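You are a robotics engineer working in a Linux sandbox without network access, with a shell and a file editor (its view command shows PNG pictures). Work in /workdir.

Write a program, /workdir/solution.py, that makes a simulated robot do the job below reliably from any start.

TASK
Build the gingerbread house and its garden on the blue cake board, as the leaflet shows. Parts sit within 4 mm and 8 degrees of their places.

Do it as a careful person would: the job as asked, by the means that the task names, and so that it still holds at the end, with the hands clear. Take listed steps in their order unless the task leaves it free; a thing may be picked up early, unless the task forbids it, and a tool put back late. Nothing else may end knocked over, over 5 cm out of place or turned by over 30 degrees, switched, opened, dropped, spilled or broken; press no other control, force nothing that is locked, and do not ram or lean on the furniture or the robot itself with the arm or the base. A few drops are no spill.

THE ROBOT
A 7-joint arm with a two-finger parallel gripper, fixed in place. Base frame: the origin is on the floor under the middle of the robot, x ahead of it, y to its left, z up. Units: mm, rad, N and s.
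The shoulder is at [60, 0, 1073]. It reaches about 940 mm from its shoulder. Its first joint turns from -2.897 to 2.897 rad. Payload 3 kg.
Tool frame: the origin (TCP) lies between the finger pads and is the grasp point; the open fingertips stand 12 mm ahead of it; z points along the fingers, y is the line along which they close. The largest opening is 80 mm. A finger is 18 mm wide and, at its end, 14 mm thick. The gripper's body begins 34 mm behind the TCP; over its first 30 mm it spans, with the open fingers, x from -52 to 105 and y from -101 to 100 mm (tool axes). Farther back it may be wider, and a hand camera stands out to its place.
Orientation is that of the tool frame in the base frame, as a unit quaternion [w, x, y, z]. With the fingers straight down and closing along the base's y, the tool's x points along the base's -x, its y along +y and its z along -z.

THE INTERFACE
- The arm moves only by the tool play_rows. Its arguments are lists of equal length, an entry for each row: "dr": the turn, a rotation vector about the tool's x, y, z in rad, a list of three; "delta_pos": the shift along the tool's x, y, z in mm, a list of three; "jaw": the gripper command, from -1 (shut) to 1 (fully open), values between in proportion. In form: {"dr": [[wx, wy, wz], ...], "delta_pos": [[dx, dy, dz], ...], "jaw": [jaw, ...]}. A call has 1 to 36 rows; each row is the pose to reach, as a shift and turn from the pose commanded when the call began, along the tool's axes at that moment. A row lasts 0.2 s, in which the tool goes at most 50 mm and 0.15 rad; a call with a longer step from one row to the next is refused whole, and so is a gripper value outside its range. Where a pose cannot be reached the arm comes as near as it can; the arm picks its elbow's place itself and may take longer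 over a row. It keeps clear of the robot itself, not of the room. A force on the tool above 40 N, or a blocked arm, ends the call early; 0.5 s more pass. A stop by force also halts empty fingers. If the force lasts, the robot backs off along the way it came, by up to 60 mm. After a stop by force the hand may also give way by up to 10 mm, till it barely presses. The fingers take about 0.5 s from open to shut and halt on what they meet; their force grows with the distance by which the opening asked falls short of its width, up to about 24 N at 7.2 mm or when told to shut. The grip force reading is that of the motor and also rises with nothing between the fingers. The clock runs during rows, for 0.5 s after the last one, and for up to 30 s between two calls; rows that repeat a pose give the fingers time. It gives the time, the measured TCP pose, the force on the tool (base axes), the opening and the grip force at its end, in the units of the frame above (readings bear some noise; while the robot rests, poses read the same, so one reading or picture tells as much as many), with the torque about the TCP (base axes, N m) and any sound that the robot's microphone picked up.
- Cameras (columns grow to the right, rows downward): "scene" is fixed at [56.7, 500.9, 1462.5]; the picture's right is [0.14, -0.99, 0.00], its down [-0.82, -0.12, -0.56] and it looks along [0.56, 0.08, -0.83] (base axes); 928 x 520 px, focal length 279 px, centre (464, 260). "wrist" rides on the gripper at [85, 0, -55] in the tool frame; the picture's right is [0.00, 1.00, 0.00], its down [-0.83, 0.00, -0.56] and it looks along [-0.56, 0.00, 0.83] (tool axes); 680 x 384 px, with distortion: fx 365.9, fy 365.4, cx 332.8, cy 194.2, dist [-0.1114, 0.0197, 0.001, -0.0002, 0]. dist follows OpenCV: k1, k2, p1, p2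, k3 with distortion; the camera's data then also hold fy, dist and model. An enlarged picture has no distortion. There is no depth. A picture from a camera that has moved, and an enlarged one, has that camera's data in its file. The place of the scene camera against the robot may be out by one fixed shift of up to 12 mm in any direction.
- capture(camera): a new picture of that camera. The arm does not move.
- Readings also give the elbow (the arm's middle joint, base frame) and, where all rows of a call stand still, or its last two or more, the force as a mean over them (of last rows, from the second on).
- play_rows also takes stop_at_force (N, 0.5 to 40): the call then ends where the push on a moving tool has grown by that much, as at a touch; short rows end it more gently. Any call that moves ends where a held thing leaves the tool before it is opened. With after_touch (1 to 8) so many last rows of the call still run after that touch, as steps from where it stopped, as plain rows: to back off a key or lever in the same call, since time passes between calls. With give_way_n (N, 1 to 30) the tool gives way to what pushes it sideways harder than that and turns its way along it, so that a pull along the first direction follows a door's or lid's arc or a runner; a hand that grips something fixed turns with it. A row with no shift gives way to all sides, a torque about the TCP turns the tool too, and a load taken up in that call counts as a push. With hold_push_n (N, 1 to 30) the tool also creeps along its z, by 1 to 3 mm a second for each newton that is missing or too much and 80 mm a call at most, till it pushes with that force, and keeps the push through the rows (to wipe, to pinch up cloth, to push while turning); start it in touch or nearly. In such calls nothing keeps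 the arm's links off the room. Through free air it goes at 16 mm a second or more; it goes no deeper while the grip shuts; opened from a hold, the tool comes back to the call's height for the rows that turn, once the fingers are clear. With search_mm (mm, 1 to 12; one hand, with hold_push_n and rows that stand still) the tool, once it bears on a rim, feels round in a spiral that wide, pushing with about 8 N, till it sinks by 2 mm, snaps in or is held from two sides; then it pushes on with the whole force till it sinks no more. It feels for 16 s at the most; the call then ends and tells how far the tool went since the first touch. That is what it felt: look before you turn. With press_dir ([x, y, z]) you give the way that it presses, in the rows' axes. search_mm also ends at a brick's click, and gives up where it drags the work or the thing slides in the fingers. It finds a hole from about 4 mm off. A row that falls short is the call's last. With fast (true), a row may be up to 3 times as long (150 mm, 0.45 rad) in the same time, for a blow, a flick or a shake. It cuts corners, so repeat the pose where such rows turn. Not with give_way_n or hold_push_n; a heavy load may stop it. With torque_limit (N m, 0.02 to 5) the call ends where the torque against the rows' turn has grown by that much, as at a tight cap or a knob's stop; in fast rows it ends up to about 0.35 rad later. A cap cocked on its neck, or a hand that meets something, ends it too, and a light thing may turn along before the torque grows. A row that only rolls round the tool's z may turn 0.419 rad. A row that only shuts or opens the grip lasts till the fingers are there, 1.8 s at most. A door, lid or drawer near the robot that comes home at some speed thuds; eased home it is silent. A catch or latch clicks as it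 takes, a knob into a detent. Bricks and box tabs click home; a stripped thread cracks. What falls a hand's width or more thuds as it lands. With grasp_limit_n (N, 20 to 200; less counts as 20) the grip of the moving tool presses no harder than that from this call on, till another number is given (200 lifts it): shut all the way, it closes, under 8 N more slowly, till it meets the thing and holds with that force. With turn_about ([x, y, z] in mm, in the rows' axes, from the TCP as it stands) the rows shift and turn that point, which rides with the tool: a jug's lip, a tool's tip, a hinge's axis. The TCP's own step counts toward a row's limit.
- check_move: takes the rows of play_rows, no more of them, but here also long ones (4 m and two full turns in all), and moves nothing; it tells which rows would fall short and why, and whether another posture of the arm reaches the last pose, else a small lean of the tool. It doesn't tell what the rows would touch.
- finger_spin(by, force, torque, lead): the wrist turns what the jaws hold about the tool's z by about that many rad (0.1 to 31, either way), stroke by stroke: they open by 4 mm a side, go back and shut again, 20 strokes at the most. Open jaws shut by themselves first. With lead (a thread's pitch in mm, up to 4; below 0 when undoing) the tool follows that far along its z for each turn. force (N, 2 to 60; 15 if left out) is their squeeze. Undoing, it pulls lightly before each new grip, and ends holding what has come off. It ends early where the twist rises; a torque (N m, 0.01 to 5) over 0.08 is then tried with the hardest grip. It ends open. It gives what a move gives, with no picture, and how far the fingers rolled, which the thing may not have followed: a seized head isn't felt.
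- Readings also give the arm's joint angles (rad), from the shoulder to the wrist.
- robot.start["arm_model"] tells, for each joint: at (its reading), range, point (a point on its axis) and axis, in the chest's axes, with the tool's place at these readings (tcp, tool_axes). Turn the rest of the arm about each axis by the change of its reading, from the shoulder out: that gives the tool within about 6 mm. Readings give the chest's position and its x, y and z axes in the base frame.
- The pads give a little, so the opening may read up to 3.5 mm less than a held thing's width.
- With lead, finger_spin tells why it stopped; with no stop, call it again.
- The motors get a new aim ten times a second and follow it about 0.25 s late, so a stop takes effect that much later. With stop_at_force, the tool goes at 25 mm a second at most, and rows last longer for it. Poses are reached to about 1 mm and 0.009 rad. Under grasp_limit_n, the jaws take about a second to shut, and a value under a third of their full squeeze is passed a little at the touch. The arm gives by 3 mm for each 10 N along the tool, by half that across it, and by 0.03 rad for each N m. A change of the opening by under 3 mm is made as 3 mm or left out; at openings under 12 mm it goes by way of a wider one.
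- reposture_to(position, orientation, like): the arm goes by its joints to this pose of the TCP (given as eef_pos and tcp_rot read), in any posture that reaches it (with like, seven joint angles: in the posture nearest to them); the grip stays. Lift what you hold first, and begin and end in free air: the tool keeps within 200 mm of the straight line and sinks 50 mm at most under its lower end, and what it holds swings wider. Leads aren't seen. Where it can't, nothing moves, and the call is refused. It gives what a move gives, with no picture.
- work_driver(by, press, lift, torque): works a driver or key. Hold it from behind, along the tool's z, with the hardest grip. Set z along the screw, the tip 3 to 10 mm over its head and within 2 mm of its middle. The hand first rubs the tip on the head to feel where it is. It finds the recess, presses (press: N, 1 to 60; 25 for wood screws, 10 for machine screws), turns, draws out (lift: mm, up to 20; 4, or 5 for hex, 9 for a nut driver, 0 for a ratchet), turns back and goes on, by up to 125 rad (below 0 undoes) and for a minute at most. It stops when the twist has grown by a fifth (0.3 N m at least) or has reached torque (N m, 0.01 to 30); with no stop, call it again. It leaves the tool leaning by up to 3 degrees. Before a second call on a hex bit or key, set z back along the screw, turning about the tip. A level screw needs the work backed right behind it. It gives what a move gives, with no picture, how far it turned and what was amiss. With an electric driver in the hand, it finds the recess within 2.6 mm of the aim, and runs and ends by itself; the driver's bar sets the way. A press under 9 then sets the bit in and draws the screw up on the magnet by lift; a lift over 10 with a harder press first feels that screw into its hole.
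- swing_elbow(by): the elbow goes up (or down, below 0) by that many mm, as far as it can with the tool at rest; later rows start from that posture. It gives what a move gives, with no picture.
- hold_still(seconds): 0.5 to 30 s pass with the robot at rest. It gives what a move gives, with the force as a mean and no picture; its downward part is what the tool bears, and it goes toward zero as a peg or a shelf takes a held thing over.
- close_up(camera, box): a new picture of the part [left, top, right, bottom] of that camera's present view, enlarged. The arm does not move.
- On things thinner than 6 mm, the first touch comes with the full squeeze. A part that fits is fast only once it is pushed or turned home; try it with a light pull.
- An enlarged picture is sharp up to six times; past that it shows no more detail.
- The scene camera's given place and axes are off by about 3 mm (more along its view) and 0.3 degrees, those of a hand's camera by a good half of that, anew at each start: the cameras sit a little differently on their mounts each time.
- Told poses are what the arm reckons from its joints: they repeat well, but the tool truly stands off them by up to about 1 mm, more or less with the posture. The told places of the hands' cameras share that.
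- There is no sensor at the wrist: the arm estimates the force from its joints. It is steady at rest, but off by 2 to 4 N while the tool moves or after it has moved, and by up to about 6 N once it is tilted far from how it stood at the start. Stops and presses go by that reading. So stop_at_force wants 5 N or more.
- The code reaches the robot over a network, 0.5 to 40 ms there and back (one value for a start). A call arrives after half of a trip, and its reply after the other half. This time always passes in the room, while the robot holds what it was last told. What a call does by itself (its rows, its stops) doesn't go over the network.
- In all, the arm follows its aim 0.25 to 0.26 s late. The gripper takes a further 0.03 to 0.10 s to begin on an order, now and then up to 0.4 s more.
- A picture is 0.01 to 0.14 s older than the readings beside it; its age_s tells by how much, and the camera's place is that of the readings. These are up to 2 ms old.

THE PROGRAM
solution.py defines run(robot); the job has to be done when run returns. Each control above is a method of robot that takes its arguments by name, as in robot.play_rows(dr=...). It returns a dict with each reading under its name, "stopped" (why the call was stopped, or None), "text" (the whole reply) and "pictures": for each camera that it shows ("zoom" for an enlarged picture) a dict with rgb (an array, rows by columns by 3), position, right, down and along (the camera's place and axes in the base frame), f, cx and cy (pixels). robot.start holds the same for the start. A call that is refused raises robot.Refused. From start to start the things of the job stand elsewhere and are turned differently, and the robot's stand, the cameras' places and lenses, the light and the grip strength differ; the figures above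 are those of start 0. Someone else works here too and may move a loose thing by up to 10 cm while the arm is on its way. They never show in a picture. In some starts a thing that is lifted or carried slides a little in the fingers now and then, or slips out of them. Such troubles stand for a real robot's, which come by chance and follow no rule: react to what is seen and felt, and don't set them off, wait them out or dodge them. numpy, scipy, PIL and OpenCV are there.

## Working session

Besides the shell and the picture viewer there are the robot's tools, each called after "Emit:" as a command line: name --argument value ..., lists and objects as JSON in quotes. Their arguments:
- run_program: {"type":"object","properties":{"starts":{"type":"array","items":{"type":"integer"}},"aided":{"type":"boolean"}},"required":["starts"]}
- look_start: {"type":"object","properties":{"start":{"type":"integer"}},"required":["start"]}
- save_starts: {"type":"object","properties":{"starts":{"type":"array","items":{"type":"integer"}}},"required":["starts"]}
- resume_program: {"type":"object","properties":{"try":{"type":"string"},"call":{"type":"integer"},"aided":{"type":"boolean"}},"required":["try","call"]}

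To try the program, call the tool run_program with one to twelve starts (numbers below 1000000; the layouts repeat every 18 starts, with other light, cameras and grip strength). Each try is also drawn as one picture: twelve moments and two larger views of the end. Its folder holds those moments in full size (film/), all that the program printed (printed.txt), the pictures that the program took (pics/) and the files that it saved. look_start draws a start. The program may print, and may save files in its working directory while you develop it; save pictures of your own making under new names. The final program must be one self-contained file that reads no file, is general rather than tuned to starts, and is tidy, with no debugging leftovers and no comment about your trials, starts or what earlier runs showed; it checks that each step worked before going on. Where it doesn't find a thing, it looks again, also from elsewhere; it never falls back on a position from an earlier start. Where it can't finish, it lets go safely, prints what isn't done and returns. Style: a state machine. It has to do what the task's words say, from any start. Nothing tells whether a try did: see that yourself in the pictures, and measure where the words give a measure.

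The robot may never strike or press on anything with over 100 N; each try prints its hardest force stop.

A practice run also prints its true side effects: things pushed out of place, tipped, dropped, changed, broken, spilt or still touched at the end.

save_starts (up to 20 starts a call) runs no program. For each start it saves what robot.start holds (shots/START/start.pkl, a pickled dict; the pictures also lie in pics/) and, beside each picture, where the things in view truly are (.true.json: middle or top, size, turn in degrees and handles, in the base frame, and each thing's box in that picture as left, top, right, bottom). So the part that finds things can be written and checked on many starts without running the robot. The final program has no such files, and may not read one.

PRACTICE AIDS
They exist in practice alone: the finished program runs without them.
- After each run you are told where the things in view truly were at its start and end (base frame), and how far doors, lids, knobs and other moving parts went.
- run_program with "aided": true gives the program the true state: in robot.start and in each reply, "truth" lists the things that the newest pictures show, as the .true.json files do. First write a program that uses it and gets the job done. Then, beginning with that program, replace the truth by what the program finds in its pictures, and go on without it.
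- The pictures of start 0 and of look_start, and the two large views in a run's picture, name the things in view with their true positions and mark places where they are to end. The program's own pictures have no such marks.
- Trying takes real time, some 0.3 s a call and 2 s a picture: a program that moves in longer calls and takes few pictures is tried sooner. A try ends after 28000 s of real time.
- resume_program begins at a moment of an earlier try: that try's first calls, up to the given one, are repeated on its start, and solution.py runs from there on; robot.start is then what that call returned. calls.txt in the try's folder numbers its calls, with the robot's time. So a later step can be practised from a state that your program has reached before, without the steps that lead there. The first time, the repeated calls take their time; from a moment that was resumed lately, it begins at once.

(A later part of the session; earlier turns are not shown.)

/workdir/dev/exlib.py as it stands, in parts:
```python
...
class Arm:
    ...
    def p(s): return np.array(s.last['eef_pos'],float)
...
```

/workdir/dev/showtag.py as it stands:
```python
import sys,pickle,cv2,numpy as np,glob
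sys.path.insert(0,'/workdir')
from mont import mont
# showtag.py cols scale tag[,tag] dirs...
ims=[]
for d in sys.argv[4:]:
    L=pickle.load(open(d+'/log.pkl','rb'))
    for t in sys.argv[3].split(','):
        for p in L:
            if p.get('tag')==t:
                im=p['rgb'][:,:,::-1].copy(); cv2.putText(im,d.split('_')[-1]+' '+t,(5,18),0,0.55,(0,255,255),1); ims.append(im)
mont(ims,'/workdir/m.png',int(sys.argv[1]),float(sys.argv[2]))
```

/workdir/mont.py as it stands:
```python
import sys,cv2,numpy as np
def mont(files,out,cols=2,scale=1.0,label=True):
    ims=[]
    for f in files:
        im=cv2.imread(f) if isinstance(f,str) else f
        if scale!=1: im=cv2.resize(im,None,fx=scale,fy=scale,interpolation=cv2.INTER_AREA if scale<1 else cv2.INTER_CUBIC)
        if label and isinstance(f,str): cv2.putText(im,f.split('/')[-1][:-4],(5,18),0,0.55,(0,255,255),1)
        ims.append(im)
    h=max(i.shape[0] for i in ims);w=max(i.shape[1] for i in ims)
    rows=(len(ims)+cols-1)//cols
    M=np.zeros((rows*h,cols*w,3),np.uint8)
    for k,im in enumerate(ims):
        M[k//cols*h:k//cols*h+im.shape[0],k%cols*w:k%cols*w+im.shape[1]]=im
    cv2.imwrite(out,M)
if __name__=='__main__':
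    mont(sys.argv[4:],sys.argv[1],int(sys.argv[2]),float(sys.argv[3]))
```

View /workdir/m0.png

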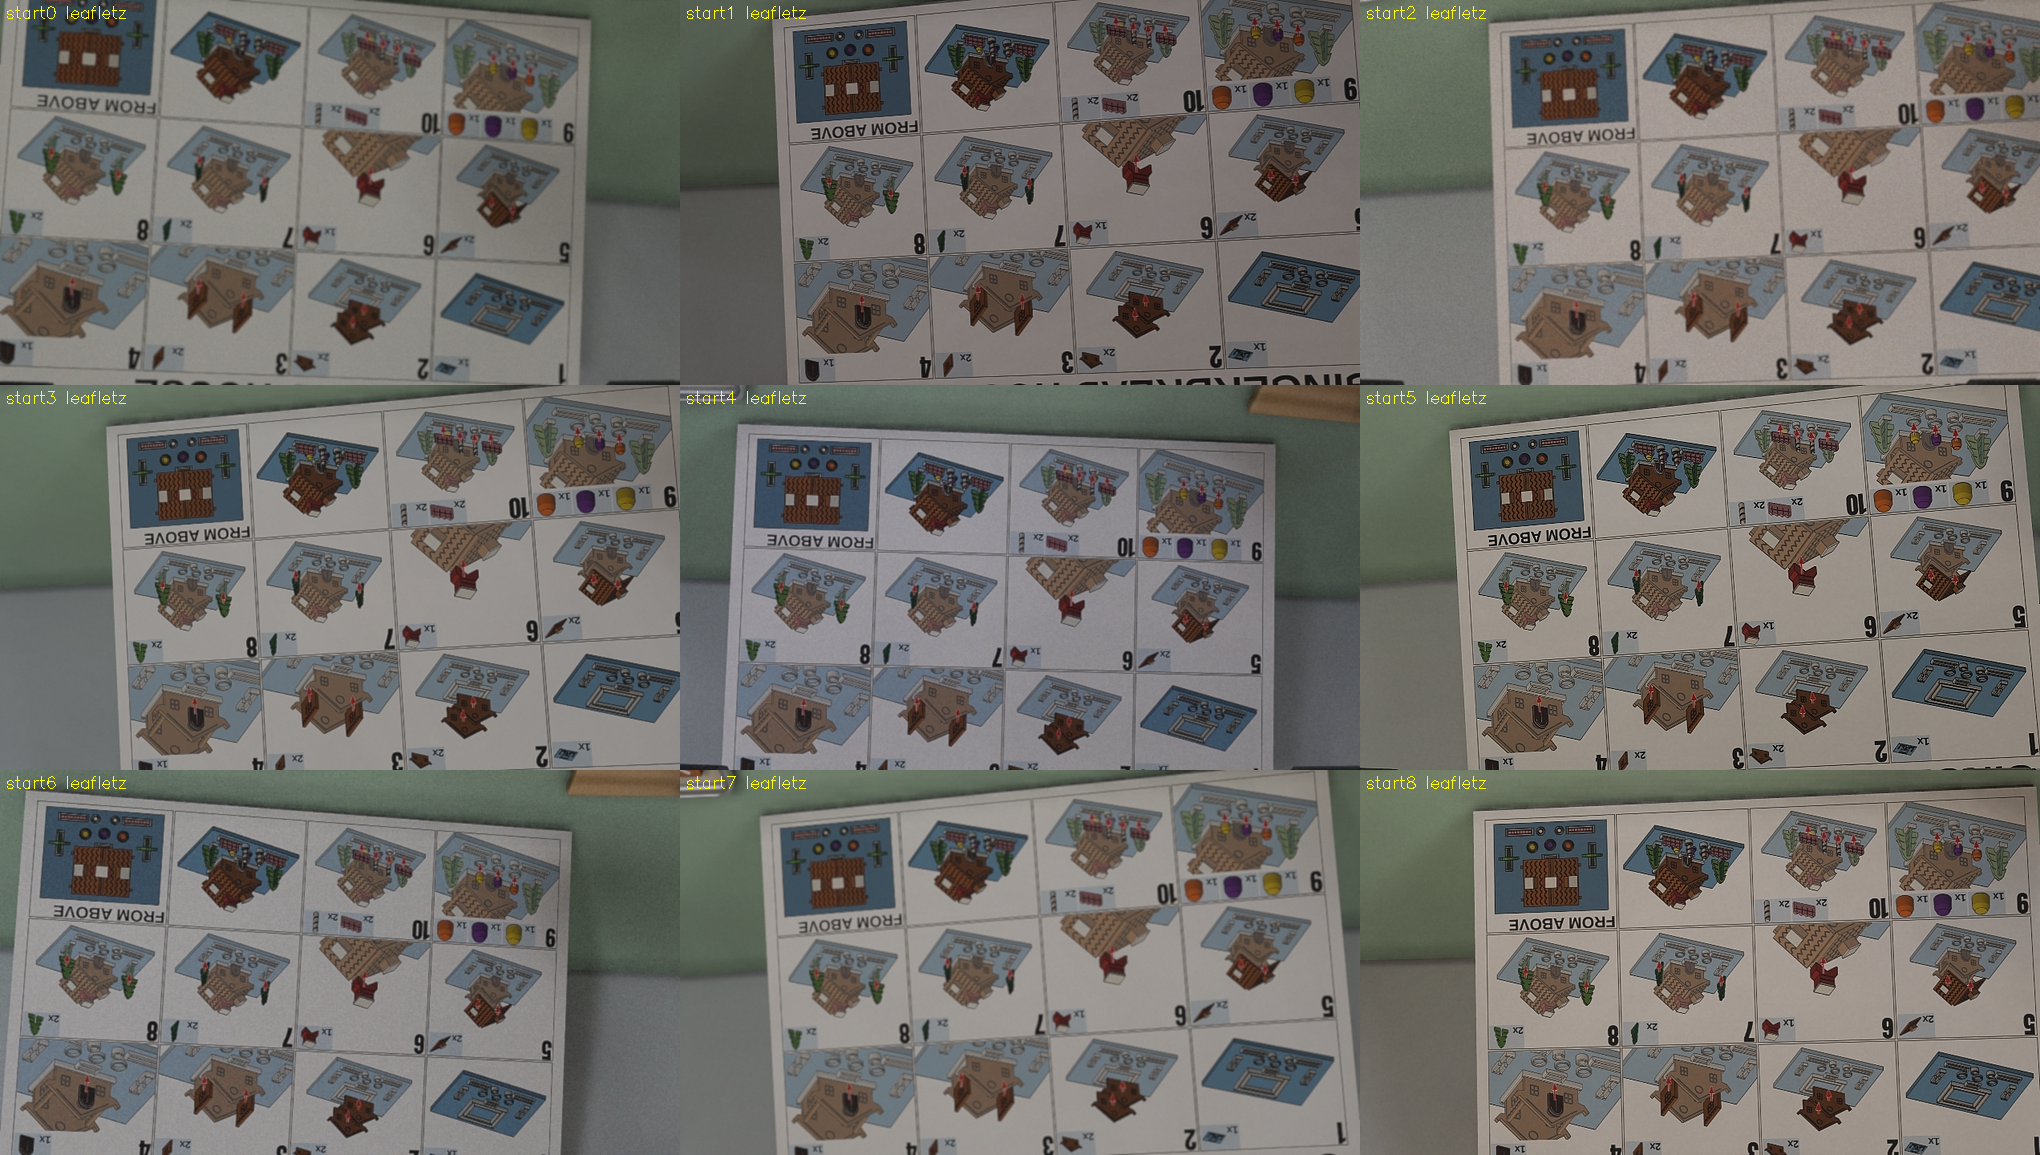

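View /workdir/m.png

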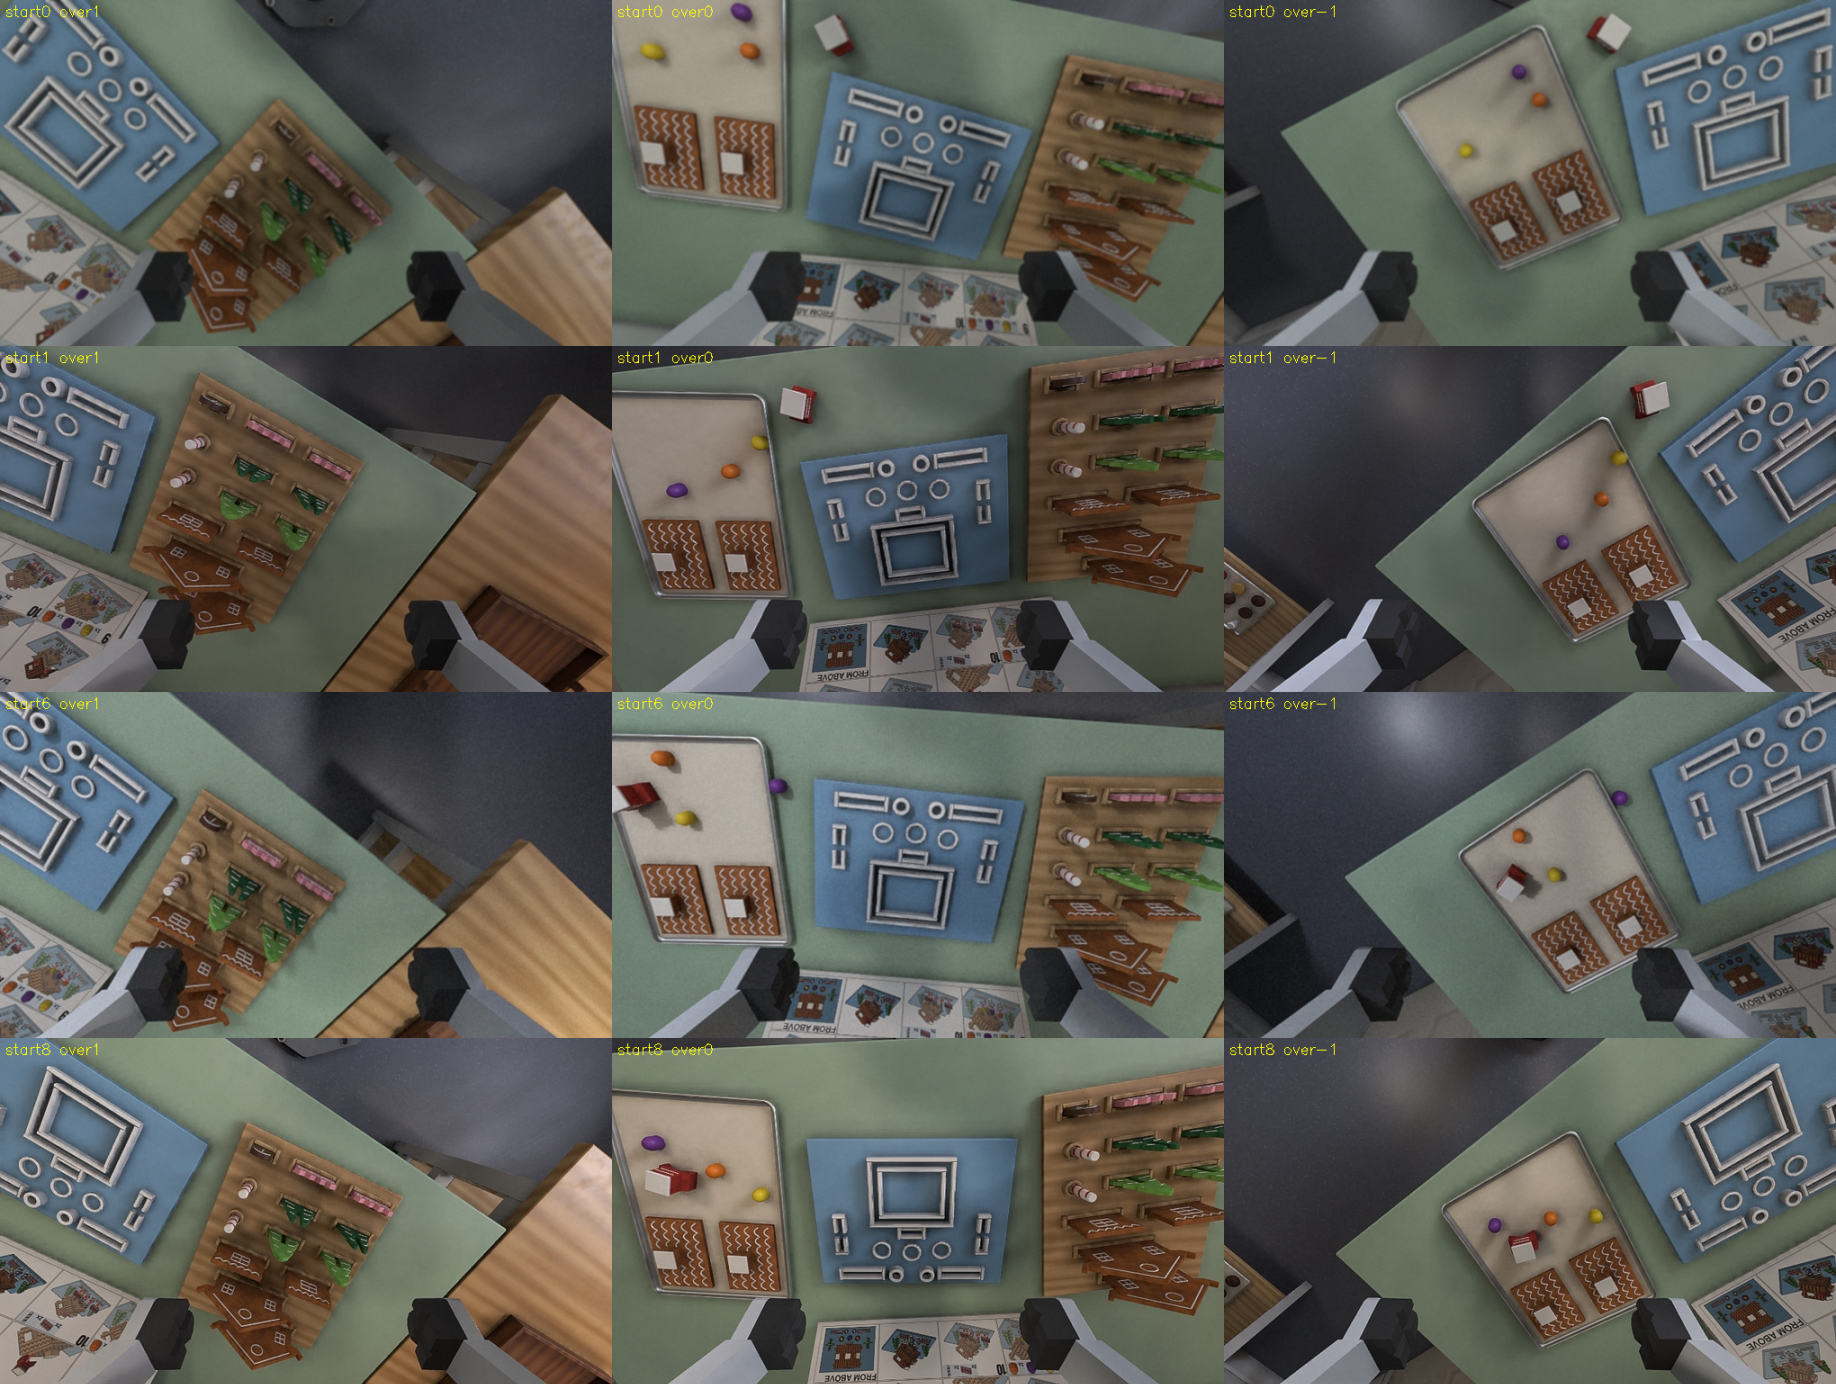

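Emit:
run_program --starts '[9,10,11,12,13,14,15,16,17]' --aided true

```text
start 9: the program ran to its end; ended at 31 s after 27 calls; force stops 0; side effects: none; picture: runs/010_start9/film.png
truly, at the start (base frame, mm): cake board middle [527.0, 301.0, 754.0], turned -45.0 degrees; gingerbread gable middle [366.0, 542.0, 802.0], turned -45.0 degrees; gingerbread wall middle [274.0, 559.0, 779.0], turned -45.0 degrees; gingerbread roof middle [752.0, 175.0, 757.0], turned -44.0 degrees; dark tree biscuit middle [182.0, 501.0, 785.0], turned -45.0 degrees; pale tree biscuit middle [220.0, 538.0, 789.0], turned -45.0 degrees; fence wafer middle [145.0, 463.0, 767.0], turned -45.0 degrees; candy stick middle [301.0, 382.0, 778.0], turned -45.0 degrees; gingerbread gable middle [375.0, 608.0, 802.0], turned -45.0 degrees; gingerbread wall middle [354.0, 479.0, 779.0], turned -45.0 degrees; gingerbread roof middle [772.0, 32.0, 757.0], turned -43.0 degrees; dark tree biscuit middle [246.0, 437.0, 785.0], turned -45.0 degrees; pale tree biscuit middle [284.0, 474.0, 789.0], turned -45.0 degrees; fence wafer middle [209.0, 400.0, 767.0], turned -45.0 degrees; candy stick middle [339.0, 419.0, 778.0], turned -45.0 degrees; chocolate door middle [264.0, 344.0, 773.0], turned -45.0 degrees
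truly, at the end (base frame, mm): cake board middle [527.0, 301.0, 754.0], turned -45.0 degrees; gingerbread gable middle [366.0, 542.0, 802.0], turned -45.0 degrees; gingerbread wall middle [274.0, 559.0, 779.0], turned -45.0 degrees; gingerbread roof middle [752.0, 175.0, 757.0], turned -44.0 degrees; dark tree biscuit middle [182.0, 501.0, 785.0], turned -45.0 degrees; pale tree biscuit middle [220.0, 538.0, 789.0], turned -45.0 degrees; fence wafer middle [145.0, 463.0, 767.0], turned -45.0 degrees; candy stick middle [301.0, 382.0, 778.0], turned -45.0 degrees; gingerbread gable middle [375.0, 608.0, 802.0], turned -45.0 degrees; gingerbread wall middle [354.0, 479.0, 779.0], turned -45.0 degrees; gingerbread roof middle [772.0, 32.0, 757.0], turned -43.0 degrees; dark tree biscuit middle [246.0, 437.0, 785.0], turned -45.0 degrees; pale tree biscuit middle [284.0, 474.0, 789.0], turned -45.0 degrees; fence wafer middle [209.0, 400.0, 767.0], turned -45.0 degrees; candy stick middle [339.0, 419.0, 778.0], turned -45.0 degrees; chocolate door middle [264.0, 344.0, 773.0], turned -45.0 degrees

start 10: the program ran to its end; ended at 35 s after 27 calls; force stops 0; side effects: none; picture: runs/010_start10/film.png
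truly, at the start (base frame, mm): cake board middle [568.0, 442.0, 754.0], turned 42.0 degrees; gingerbread gable middle [435.0, 695.0, 802.0], turned -53.0 degrees; gingerbread wall middle [347.0, 723.0, 779.0], turned -53.0 degrees; gingerbread roof middle [819.0, 305.0, 757.0], turned -46.0 degrees; dark tree biscuit middle [248.0, 679.0, 785.0], turned -53.0 degrees; pale tree biscuit middle [290.0, 711.0, 789.0], turned -53.0 degrees; fence wafer middle [205.0, 647.0, 767.0], turned -53.0 degrees; candy stick middle [349.0, 545.0, 778.0], turned -53.0 degrees; gingerbread gable middle [453.0, 758.0, 802.0], turned -53.0 degrees; gingerbread wall middle [414.0, 634.0, 779.0], turned -53.0 degrees; gingerbread roof middle [895.0, 226.0, 757.0], turned -46.0 degrees; dark tree biscuit middle [302.0, 607.0, 785.0], turned -53.0 degrees; pale tree biscuit middle [344.0, 639.0, 789.0], turned -53.0 degrees; fence wafer middle [259.0, 575.0, 767.0], turned -53.0 degrees; candy stick middle [391.0, 577.0, 778.0], turned -53.0 degrees; chocolate door middle [306.0, 513.0, 773.0], turned -53.0 degrees
truly, at the end (base frame, mm): cake board middle [568.0, 442.0, 754.0], turned 42.0 degrees; gingerbread gable middle [435.0, 695.0, 802.0], turned -53.0 degrees; gingerbread wall middle [347.0, 723.0, 779.0], turned -53.0 degrees; gingerbread roof middle [819.0, 305.0, 757.0], turned -46.0 degrees; dark tree biscuit middle [248.0, 679.0, 785.0], turned -53.0 degrees; pale tree biscuit middle [290.0, 711.0, 789.0], turned -53.0 degrees; fence wafer middle [205.0, 647.0, 767.0], turned -53.0 degrees; candy stick middle [349.0, 545.0, 778.0], turned -53.0 degrees; gingerbread gable middle [453.0, 758.0, 802.0], turned -53.0 degrees; gingerbread wall middle [414.0, 634.0,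 779.0], turned -53.0 degrees; gingerbread roof middle [895.0, 226.0, 757.0], turned -46.0 degrees; dark tree biscuit middle [302.0, 607.0, 785.0], turned -53.0 degrees; pale tree biscuit middle [344.0, 639.0, 789.0], turned -53.0 degrees; fence wafer middle [259.0, 575.0, 767.0], turned -53.0 degrees; candy stick middle [391.0, 577.0, 778.0], turned -53.0 degrees; chocolate door middle [306.0, 513.0, 773.0], turned -53.0 degrees

start 11: the program ran to its end; ended at 34 s after 27 calls; force stops 0; side effects: none; picture: runs/010_start11/film.png
truly, at the start (base frame, mm): cake board middle [540.0, 401.0, 754.0], turned -42.0 degrees; gingerbread gable middle [380.0, 658.0, 802.0], turned -40.0 degrees; gingerbread wall middle [288.0, 667.0, 779.0], turned -40.0 degrees; gingerbread roof middle [801.0, 299.0, 757.0], turned -47.0 degrees; dark tree biscuit middle [201.0, 601.0, 785.0], turned -40.0 degrees; pale tree biscuit middle [236.0, 642.0, 789.0], turned -40.0 degrees; fence wafer middle [167.0, 560.0, 767.0], turned -40.0 degrees; candy stick middle [330.0, 493.0, 778.0], turned -40.0 degrees; gingerbread gable middle [384.0, 725.0, 802.0], turned -40.0 degrees; gingerbread wall middle [374.0, 595.0, 779.0], turned -40.0 degrees; gingerbread roof middle [877.0, 219.0, 757.0], turned -47.0 degrees; dark tree biscuit middle [270.0, 543.0, 785.0], turned -40.0 degrees; pale tree biscuit middle [304.0, 584.0, 789.0], turned -40.0 degrees; fence wafer middle [236.0, 502.0, 767.0], turned -40.0 degrees; candy stick middle [364.0, 533.0, 778.0], turned -40.0 degrees; chocolate door middle [296.0, 452.0, 773.0], turned -40.0 degrees
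truly, at the end (base frame, mm): cake board middle [540.0, 401.0, 754.0], turned -42.0 degrees; gingerbread gable middle [380.0, 658.0, 802.0], turned -40.0 degrees; gingerbread wall middle [288.0, 667.0, 779.0], turned -40.0 degrees; gingerbread roof middle [801.0, 299.0, 757.0], turned -47.0 degrees; dark tree biscuit middle [201.0, 601.0, 785.0], turned -40.0 degrees; pale tree biscuit middle [236.0, 642.0, 789.0], turned -40.0 degrees; fence wafer middle [167.0, 560.0, 767.0], turned -40.0 degrees; candy stick middle [330.0, 493.0, 778.0], turned -40.0 degrees; gingerbread gable middle [384.0, 725.0, 802.0], turned -40.0 degrees; gingerbread wall middle [374.0, 595.0, 779.0], turned -40.0 degrees; gingerbread roof middle [877.0, 219.0, 757.0], turned -47.0 degrees; dark tree biscuit middle [270.0, 543.0, 785.0], turned -40.0 degrees; pale tree biscuit middle [304.0, 584.0, 789.0], turned -40.0 degrees; fence wafer middle [236.0, 502.0, 767.0], turned -40.0 degrees; candy stick middle [364.0, 533.0, 778.0], turned -40.0 degrees; chocolate door middle [296.0, 452.0, 773.0], turned -40.0 degrees

start 12: the program ran to its end; ended at 31 s after 27 calls; force stops 0; side effects: none; picture: runs/010_start12/film.png
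truly, at the start (base frame, mm): cake board middle [423.0, 475.0, 754.0], turned -49.0 degrees; gingerbread gable middle [256.0, 719.0, 802.0], turned -47.0 degrees; gingerbread wall middle [165.0, 739.0, 779.0], turned -47.0 degrees; gingerbread roof middle [637.0, 346.0, 757.0], turned -44.0 degrees; dark tree biscuit middle [71.0, 685.0, 785.0], turned -47.0 degrees; pale tree biscuit middle [110.0, 721.0, 789.0], turned -47.0 degrees; fence wafer middle [33.0, 648.0, 767.0], turned -47.0 degrees; candy stick middle [186.0, 561.0, 778.0], turned -47.0 degrees; gingerbread gable middle [268.0, 785.0, 802.0], turned -47.0 degrees; gingerbread wall middle [242.0, 657.0, 779.0], turned -47.0 degrees; gingerbread roof middle [716.0, 270.0, 757.0], turned -44.0 degrees; dark tree biscuit middle [133.0, 619.0, 785.0], turned -47.0 degrees; pale tree biscuit middle [171.0, 655.0, 789.0], turned -47.0 degrees; fence wafer middle [94.0, 582.0, 767.0], turned -47.0 degrees; candy stick middle [225.0, 597.0, 778.0], turned -47.0 degrees; chocolate door middle [147.0, 525.0, 773.0], turned -47.0 degrees
truly, at the end (base frame, mm): cake board middle [423.0, 475.0, 754.0], turned -49.0 degrees; gingerbread gable middle [256.0, 719.0, 802.0], turned -47.0 degrees; gingerbread wall middle [165.0, 739.0, 779.0], turned -47.0 degrees; gingerbread roof middle [637.0, 346.0, 757.0], turned -44.0 degrees; dark tree biscuit middle [71.0, 685.0, 785.0], turned -47.0 degrees; pale tree biscuit middle [110.0, 721.0, 789.0], turned -47.0 degrees; fence wafer middle [33.0, 648.0, 767.0], turned -47.0 degrees; candy stick middle [186.0, 561.0, 778.0], turned -47.0 degrees; gingerbread gable middle [268.0, 785.0, 802.0], turned -47.0 degrees; gingerbread wall middle [242.0, 657.0, 779.0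], turned -47.0 degrees; gingerbread roof middle [716.0, 270.0, 757.0], turned -44.0 degrees; dark tree biscuit middle [133.0, 619.0, 785.0], turned -47.0 degrees; pale tree biscuit middle [171.0, 655.0, 789.0], turned -47.0 degrees; fence wafer middle [94.0, 582.0, 767.0], turned -47.0 degrees; candy stick middle [225.0, 597.0, 778.0], turned -47.0 degrees; chocolate door middle [147.0, 525.0, 773.0], turned -47.0 degrees

start 13: the program ran to its end; ended at 32 s after 27 calls; force stops 0; side effects: none; picture: runs/010_start13/film.png
truly, at the start (base frame, mm): cake board middle [510.0, 302.0, 754.0], turned -48.0 degrees; gingerbread gable middle [366.0, 542.0, 802.0], turned -45.0 degrees; gingerbread wall middle [274.0, 559.0, 779.0], turned -45.0 degrees; gingerbread roof middle [746.0, 174.0, 757.0], turned -47.0 degrees; dark tree biscuit middle [182.0, 501.0, 785.0], turned -45.0 degrees; pale tree biscuit middle [220.0, 538.0, 789.0], turned -45.0 degrees; fence wafer middle [145.0, 463.0, 767.0], turned -45.0 degrees; candy stick middle [301.0, 382.0, 778.0], turned -45.0 degrees; gingerbread gable middle [375.0, 608.0, 802.0], turned -45.0 degrees; gingerbread wall middle [354.0, 479.0, 779.0], turned -45.0 degrees; gingerbread roof middle [821.0, 94.0, 757.0], turned -47.0 degrees; dark tree biscuit middle [246.0, 437.0, 785.0], turned -45.0 degrees; pale tree biscuit middle [284.0, 474.0, 789.0], turned -45.0 degrees; fence wafer middle [209.0, 400.0, 767.0], turned -45.0 degrees; candy stick middle [339.0, 419.0, 778.0], turned -45.0 degrees; chocolate door middle [264.0, 344.0, 773.0], turned -45.0 degrees
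truly, at the end (base frame, mm): cake board middle [510.0, 302.0, 754.0], turned -48.0 degrees; gingerbread gable middle [366.0, 542.0, 802.0], turned -45.0 degrees; gingerbread wall middle [274.0, 559.0, 779.0], turned -45.0 degrees; gingerbread roof middle [746.0, 174.0, 757.0], turned -47.0 degrees; dark tree biscuit middle [182.0, 501.0, 785.0], turned -45.0 degrees; pale tree biscuit middle [220.0, 538.0, 789.0], turned -45.0 degrees; fence wafer middle [145.0, 463.0, 767.0], turned -45.0 degrees; candy stick middle [301.0, 382.0, 778.0], turned -45.0 degrees; gingerbread gable middle [375.0, 608.0, 802.0], turned -45.0 degrees; gingerbread wall middle [354.0, 479.0, 779.0], turned -45.0 degrees; gingerbread roof middle [821.0, 94.0, 757.0], turned -47.0 degrees; dark tree biscuit middle [246.0, 437.0, 785.0], turned -45.0 degrees; pale tree biscuit middle [284.0, 474.0, 789.0], turned -45.0 degrees; fence wafer middle [209.0, 400.0, 767.0], turned -45.0 degrees; candy stick middle [339.0, 419.0, 778.0], turned -45.0 degrees; chocolate door middle [264.0, 344.0, 773.0], turned -45.0 degrees

start 14: the program ran to its end; ended at 32 s after 27 calls; force stops 0; side effects: none; picture: runs/010_start14/film.png
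truly, at the start (base frame, mm): cake board middle [455.0, 456.0, 754.0], turned 52.0 degrees; gingerbread gable middle [287.0, 687.0, 802.0], turned -46.0 degrees; gingerbread wall middle [196.0, 704.0, 779.0], turned -46.0 degrees; gingerbread roof middle [677.0, 316.0, 757.0], turned -45.0 degrees; dark tree biscuit middle [103.0, 647.0, 785.0], turned -46.0 degrees; pale tree biscuit middle [141.0, 684.0, 789.0], turned -46.0 degrees; fence wafer middle [65.0, 610.0, 767.0], turned -46.0 degrees; candy stick middle [221.0, 527.0, 778.0], turned -46.0 degrees; gingerbread gable middle [296.0, 752.0, 802.0], turned -46.0 degrees; gingerbread wall middle [274.0, 624.0, 779.0], turned -46.0 degrees; gingerbread roof middle [754.0, 237.0, 757.0], turned -45.0 degrees; dark tree biscuit middle [166.0, 583.0, 785.0], turned -46.0 degrees; pale tree biscuit middle [204.0, 620.0, 789.0], turned -46.0 degrees; fence wafer middle [128.0, 545.0, 767.0], turned -46.0 degrees; candy stick middle [259.0, 564.0, 778.0], turned -46.0 degrees; chocolate door middle [183.0, 490.0, 773.0], turned -46.0 degrees
truly, at the end (base frame, mm): cake board middle [455.0, 456.0, 754.0], turned 52.0 degrees; gingerbread gable middle [287.0, 687.0, 802.0], turned -46.0 degrees; gingerbread wall middle [196.0, 704.0, 779.0], turned -46.0 degrees; gingerbread roof middle [677.0, 316.0, 757.0], turned -45.0 degrees; dark tree biscuit middle [103.0, 647.0, 785.0], turned -46.0 degrees; pale tree biscuit middle [141.0, 684.0, 789.0], turned -46.0 degrees; fence wafer middle [65.0, 610.0, 767.0], turned -46.0 degrees; candy stick middle [221.0, 527.0, 778.0], turned -46.0 degrees; gingerbread gable middle [296.0, 752.0, 802.0], turned -46.0 degrees; gingerbread wall middle [274.0, 624.0, 779.0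], turned -46.0 degrees; gingerbread roof middle [754.0, 237.0, 757.0], turned -45.0 degrees; dark tree biscuit middle [166.0, 583.0, 785.0], turned -46.0 degrees; pale tree biscuit middle [204.0, 620.0, 789.0], turned -46.0 degrees; fence wafer middle [128.0, 545.0, 767.0], turned -46.0 degrees; candy stick middle [259.0, 564.0, 778.0], turned -46.0 degrees; chocolate door middle [183.0, 490.0, 773.0], turned -46.0 degrees

start 15: the program ran to its end; ended at 33 s after 27 calls; force stops 0; side effects: none; picture: runs/010_start15/film.png
truly, at the start (base frame, mm): cake board middle [440.0, 515.0, 754.0], turned -43.0 degrees; gingerbread gable middle [295.0, 756.0, 802.0], turned -47.0 degrees; gingerbread wall middle [205.0, 775.0, 779.0], turned -47.0 degrees; gingerbread roof middle [691.0, 378.0, 757.0], turned -43.0 degrees; dark tree biscuit middle [111.0, 719.0, 785.0], turned -47.0 degrees; pale tree biscuit middle [150.0, 756.0, 789.0], turned -47.0 degrees; fence wafer middle [73.0, 683.0, 767.0], turned -47.0 degrees; candy stick middle [227.0, 597.0, 778.0], turned -47.0 degrees; gingerbread gable middle [306.0, 821.0, 802.0], turned -47.0 degrees; gingerbread wall middle [282.0, 693.0, 779.0], turned -47.0 degrees; gingerbread roof middle [771.0, 303.0, 757.0], turned -43.0 degrees; dark tree biscuit middle [173.0, 654.0, 785.0], turned -47.0 degrees; pale tree biscuit middle [211.0, 690.0, 789.0], turned -47.0 degrees; fence wafer middle [135.0, 617.0, 767.0], turned -47.0 degrees; candy stick middle [265.0, 634.0, 778.0], turned -47.0 degrees; chocolate door middle [188.0, 561.0, 773.0], turned -47.0 degrees
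truly, at the end (base frame, mm): cake board middle [440.0, 515.0, 754.0], turned -43.0 degrees; gingerbread gable middle [295.0, 756.0, 802.0], turned -47.0 degrees; gingerbread wall middle [205.0, 775.0, 779.0], turned -47.0 degrees; gingerbread roof middle [691.0, 378.0, 757.0], turned -43.0 degrees; dark tree biscuit middle [111.0, 719.0, 785.0], turned -47.0 degrees; pale tree biscuit middle [150.0, 756.0, 789.0], turned -47.0 degrees; fence wafer middle [73.0, 683.0, 767.0], turned -47.0 degrees; candy stick middle [227.0, 597.0, 778.0], turned -47.0 degrees; gingerbread gable middle [306.0, 821.0, 802.0], turned -47.0 degrees; gingerbread wall middle [282.0, 693.0, 779.0], turned -47.0 degrees; gingerbread roof middle [771.0, 303.0, 757.0], turned -43.0 degrees; dark tree biscuit middle [173.0, 654.0, 785.0], turned -47.0 degrees; pale tree biscuit middle [211.0, 690.0, 789.0], turned -47.0 degrees; fence wafer middle [135.0, 617.0, 767.0], turned -47.0 degrees; candy stick middle [265.0, 634.0, 778.0], turned -47.0 degrees; chocolate door middle [188.0, 561.0, 773.0], turned -47.0 degrees

start 16: the program ran to its end; ended at 32 s after 27 calls; force stops 0; side effects: none; picture: runs/010_start16/film.png
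truly, at the start (base frame, mm): cake board middle [498.0, 461.0, 754.0], turned -46.0 degrees; gingerbread gable middle [282.0, 695.0, 802.0], turned -44.0 degrees; gingerbread wall middle [190.0, 709.0, 779.0], turned -44.0 degrees; gingerbread roof middle [698.0, 311.0, 757.0], turned -46.0 degrees; dark tree biscuit middle [100.0, 649.0, 785.0], turned -44.0 degrees; pale tree biscuit middle [136.0, 688.0, 789.0], turned -44.0 degrees; fence wafer middle [63.0, 611.0, 767.0], turned -44.0 degrees; candy stick middle [221.0, 533.0, 778.0], turned -44.0 degrees; gingerbread gable middle [290.0, 761.0, 802.0], turned -44.0 degrees; gingerbread wall middle [271.0, 632.0, 779.0], turned -44.0 degrees; gingerbread roof middle [775.0, 232.0, 757.0], turned -46.0 degrees; dark tree biscuit middle [165.0, 587.0, 785.0], turned -44.0 degrees; pale tree biscuit middle [202.0, 625.0, 789.0], turned -44.0 degrees; fence wafer middle [128.0, 549.0, 767.0], turned -44.0 degrees; candy stick middle [258.0, 572.0, 778.0], turned -44.0 degrees; chocolate door middle [185.0, 495.0, 773.0], turned -44.0 degrees
truly, at the end (base frame, mm): cake board middle [498.0, 461.0, 754.0], turned -46.0 degrees; gingerbread gable middle [282.0, 695.0, 802.0], turned -44.0 degrees; gingerbread wall middle [190.0, 709.0, 779.0], turned -44.0 degrees; gingerbread roof middle [698.0, 311.0, 757.0], turned -46.0 degrees; dark tree biscuit middle [100.0, 649.0, 785.0], turned -44.0 degrees; pale tree biscuit middle [136.0, 688.0, 789.0], turned -44.0 degrees; fence wafer middle [63.0, 611.0, 767.0], turned -44.0 degrees; candy stick middle [221.0, 533.0, 778.0], turned -44.0 degrees; gingerbread gable middle [290.0, 761.0, 802.0], turned -44.0 degrees; gingerbread wall middle [271.0, 632.0,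 779.0], turned -44.0 degrees; gingerbread roof middle [775.0, 232.0, 757.0], turned -46.0 degrees; dark tree biscuit middle [165.0, 587.0, 785.0], turned -44.0 degrees; pale tree biscuit middle [202.0, 625.0, 789.0], turned -44.0 degrees; fence wafer middle [128.0, 549.0, 767.0], turned -44.0 degrees; candy stick middle [258.0, 572.0, 778.0], turned -44.0 degrees; chocolate door middle [185.0, 495.0, 773.0], turned -44.0 degrees

start 17: the program ran to its end; ended at 32 s after 27 calls; force stops 0; side effects: none; picture: runs/010_start17/film.png
truly, at the start (base frame, mm): cake board middle [517.0, 428.0, 754.0], turned -40.0 degrees; gingerbread gable middle [324.0, 662.0, 802.0], turned -44.0 degrees; gingerbread wall middle [233.0, 677.0, 779.0], turned -44.0 degrees; gingerbread roof middle [725.0, 263.0, 757.0], turned -50.0 degrees; dark tree biscuit middle [142.0, 618.0, 785.0], turned -44.0 degrees; pale tree biscuit middle [179.0, 656.0, 789.0], turned -44.0 degrees; fence wafer middle [105.0, 580.0, 767.0], turned -44.0 degrees; candy stick middle [262.0, 500.0, 778.0], turned -44.0 degrees; gingerbread gable middle [333.0, 727.0, 802.0], turned -44.0 degrees; gingerbread wall middle [313.0, 599.0, 779.0], turned -44.0 degrees; gingerbread roof middle [796.0, 179.0, 757.0], turned -50.0 degrees; dark tree biscuit middle [206.0, 555.0, 785.0], turned -44.0 degrees; pale tree biscuit middle [243.0, 593.0, 789.0], turned -44.0 degrees; fence wafer middle [169.0, 517.0, 767.0], turned -44.0 degrees; candy stick middle [299.0, 538.0, 778.0], turned -44.0 degrees; chocolate door middle [225.0, 463.0, 773.0], turned -44.0 degrees
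truly, at the end (base frame, mm): cake board middle [517.0, 428.0, 754.0], turned -40.0 degrees; gingerbread gable middle [324.0, 662.0, 802.0], turned -44.0 degrees; gingerbread wall middle [233.0, 677.0, 779.0], turned -44.0 degrees; gingerbread roof middle [725.0, 263.0, 757.0], turned -50.0 degrees; dark tree biscuit middle [142.0, 618.0, 785.0], turned -44.0 degrees; pale tree biscuit middle [179.0, 656.0, 789.0], turned -44.0 degrees; fence wafer middle [105.0, 580.0, 767.0], turned -44.0 degrees; candy stick middle [262.0, 500.0, 778.0], turned -44.0 degrees; gingerbread gable middle [333.0, 727.0, 802.0], turned -44.0 degrees; gingerbread wall middle [313.0, 599.0, 779.0], turned -44.0 degrees; gingerbread roof middle [796.0, 179.0, 757.0], turned -50.0 degrees; dark tree biscuit middle [206.0, 555.0, 785.0], turned -44.0 degrees; pale tree biscuit middle [243.0, 593.0, 789.0], turned -44.0 degrees; fence wafer middle [169.0, 517.0, 767.0], turned -44.0 degrees; candy stick middle [299.0, 538.0, 778.0], turned -44.0 degrees; chocolate door middle [225.0, 463.0, 773.0], turned -44.0 degrees
```

```bash
cd /workdir; mkdir -p data; for s in $(seq 0 17); do ln -sfn ../runs/$(ls runs | grep -E "^(009|010)_start$s$") data/s_$s; done; python3 dev/showtag.py 3 0.7 leafletz data/s_{9,10,11,12,13,14,15,16,17}; cp m.png m0.png; python3 dev/showtag.py 4 0.7 tray0 data/s_{0,1,2,3,5,6,7,9,10,11,12,13,14,15,16,17}
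```

```text
(no output)
```

View /workdir/m0.png

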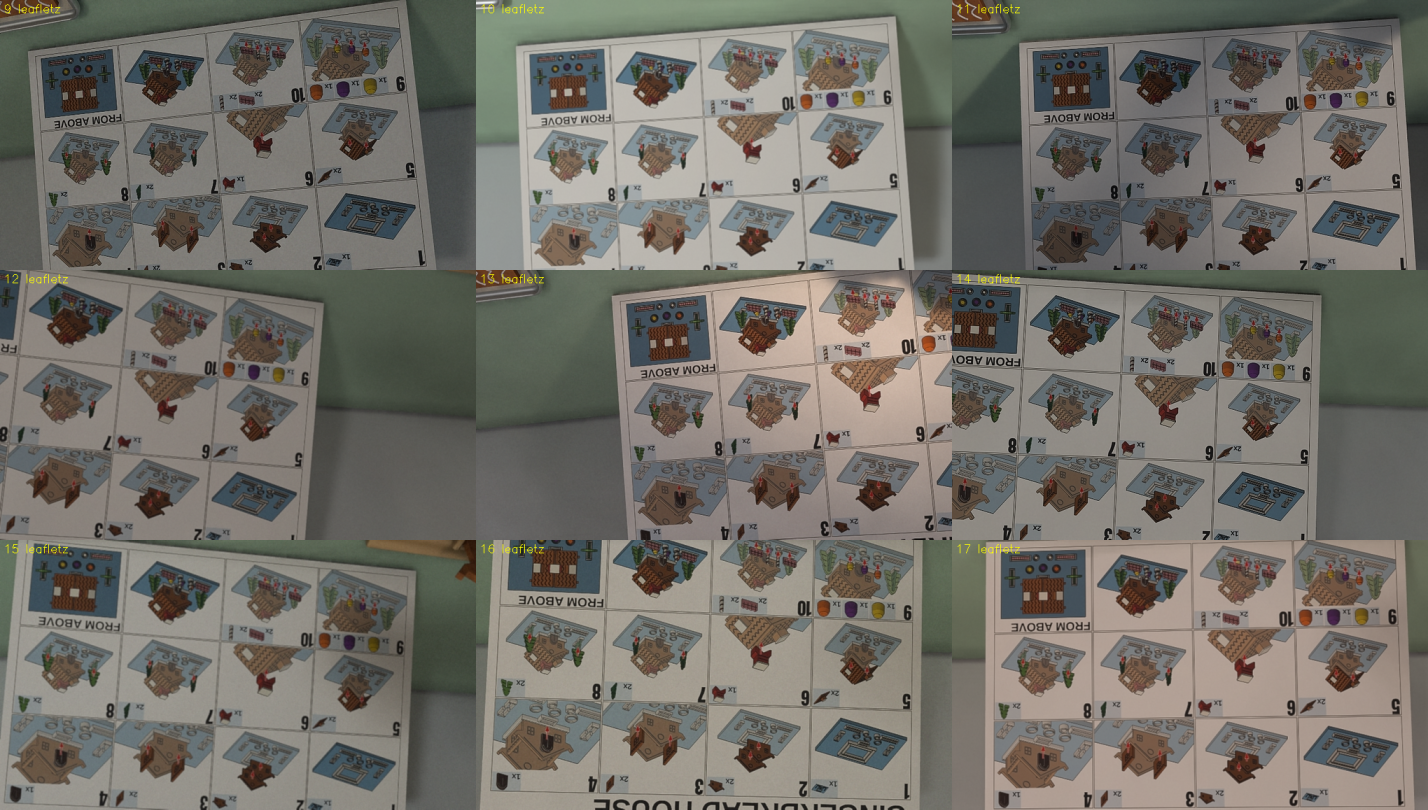

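View /workdir/m.png

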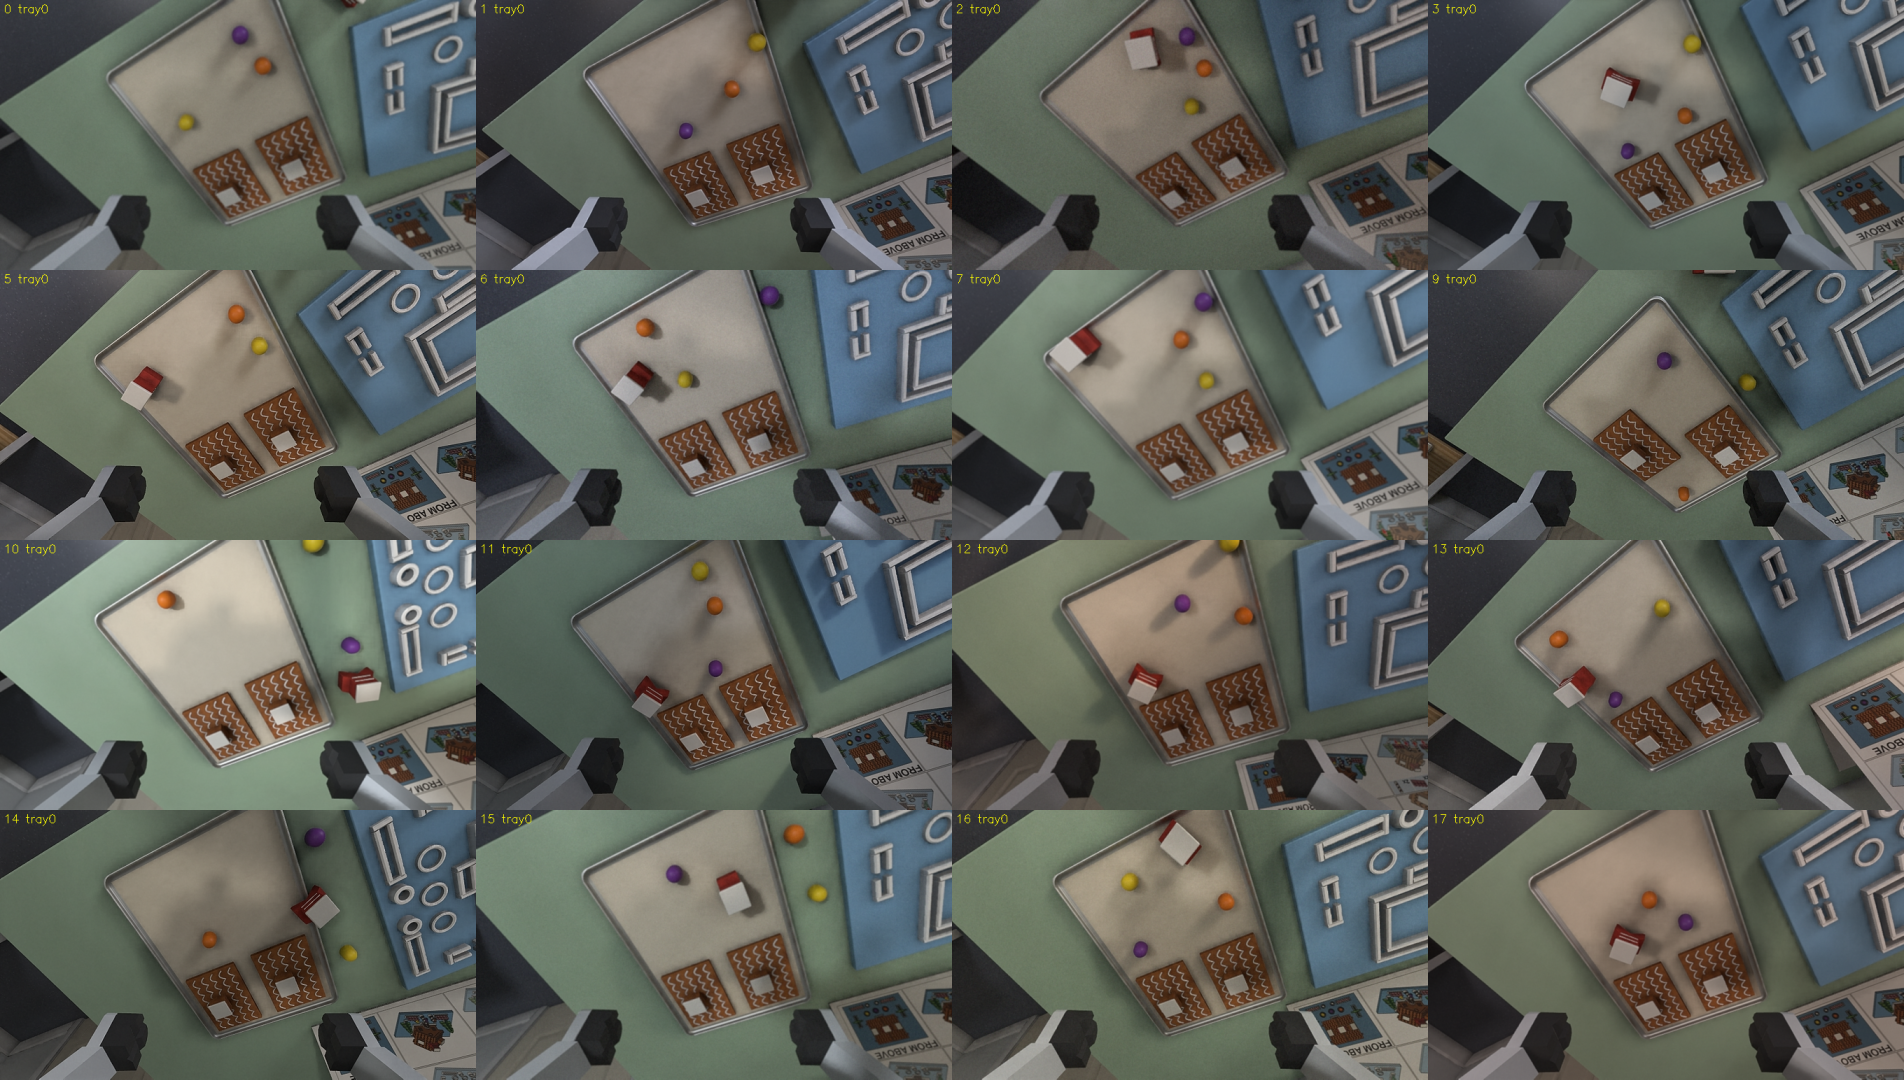

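```bash
cd /workdir; python3 dev/showtag.py 2 1.4 leaflet data/s_{17,13} ; cp m.png m0.png; python3 - <<'E'
import pickle,cv2,numpy as np,sys
sys.path.insert(0,'.')
from mont import mont
ims=[]
for s,t,c in ((14,'tray0z',None),(14,'over-1',None),(13,'tray0z',None),(1,'board2',None)):
    L=pickle.load(open(f'data/s_{s}/log.pkl','rb'))
    ims+=[p['rgb'][:,:,::-1] for p in L if p['tag']==t]
mont(ims,'m.png',2,1.3)
E
```

```text
(no output)
```

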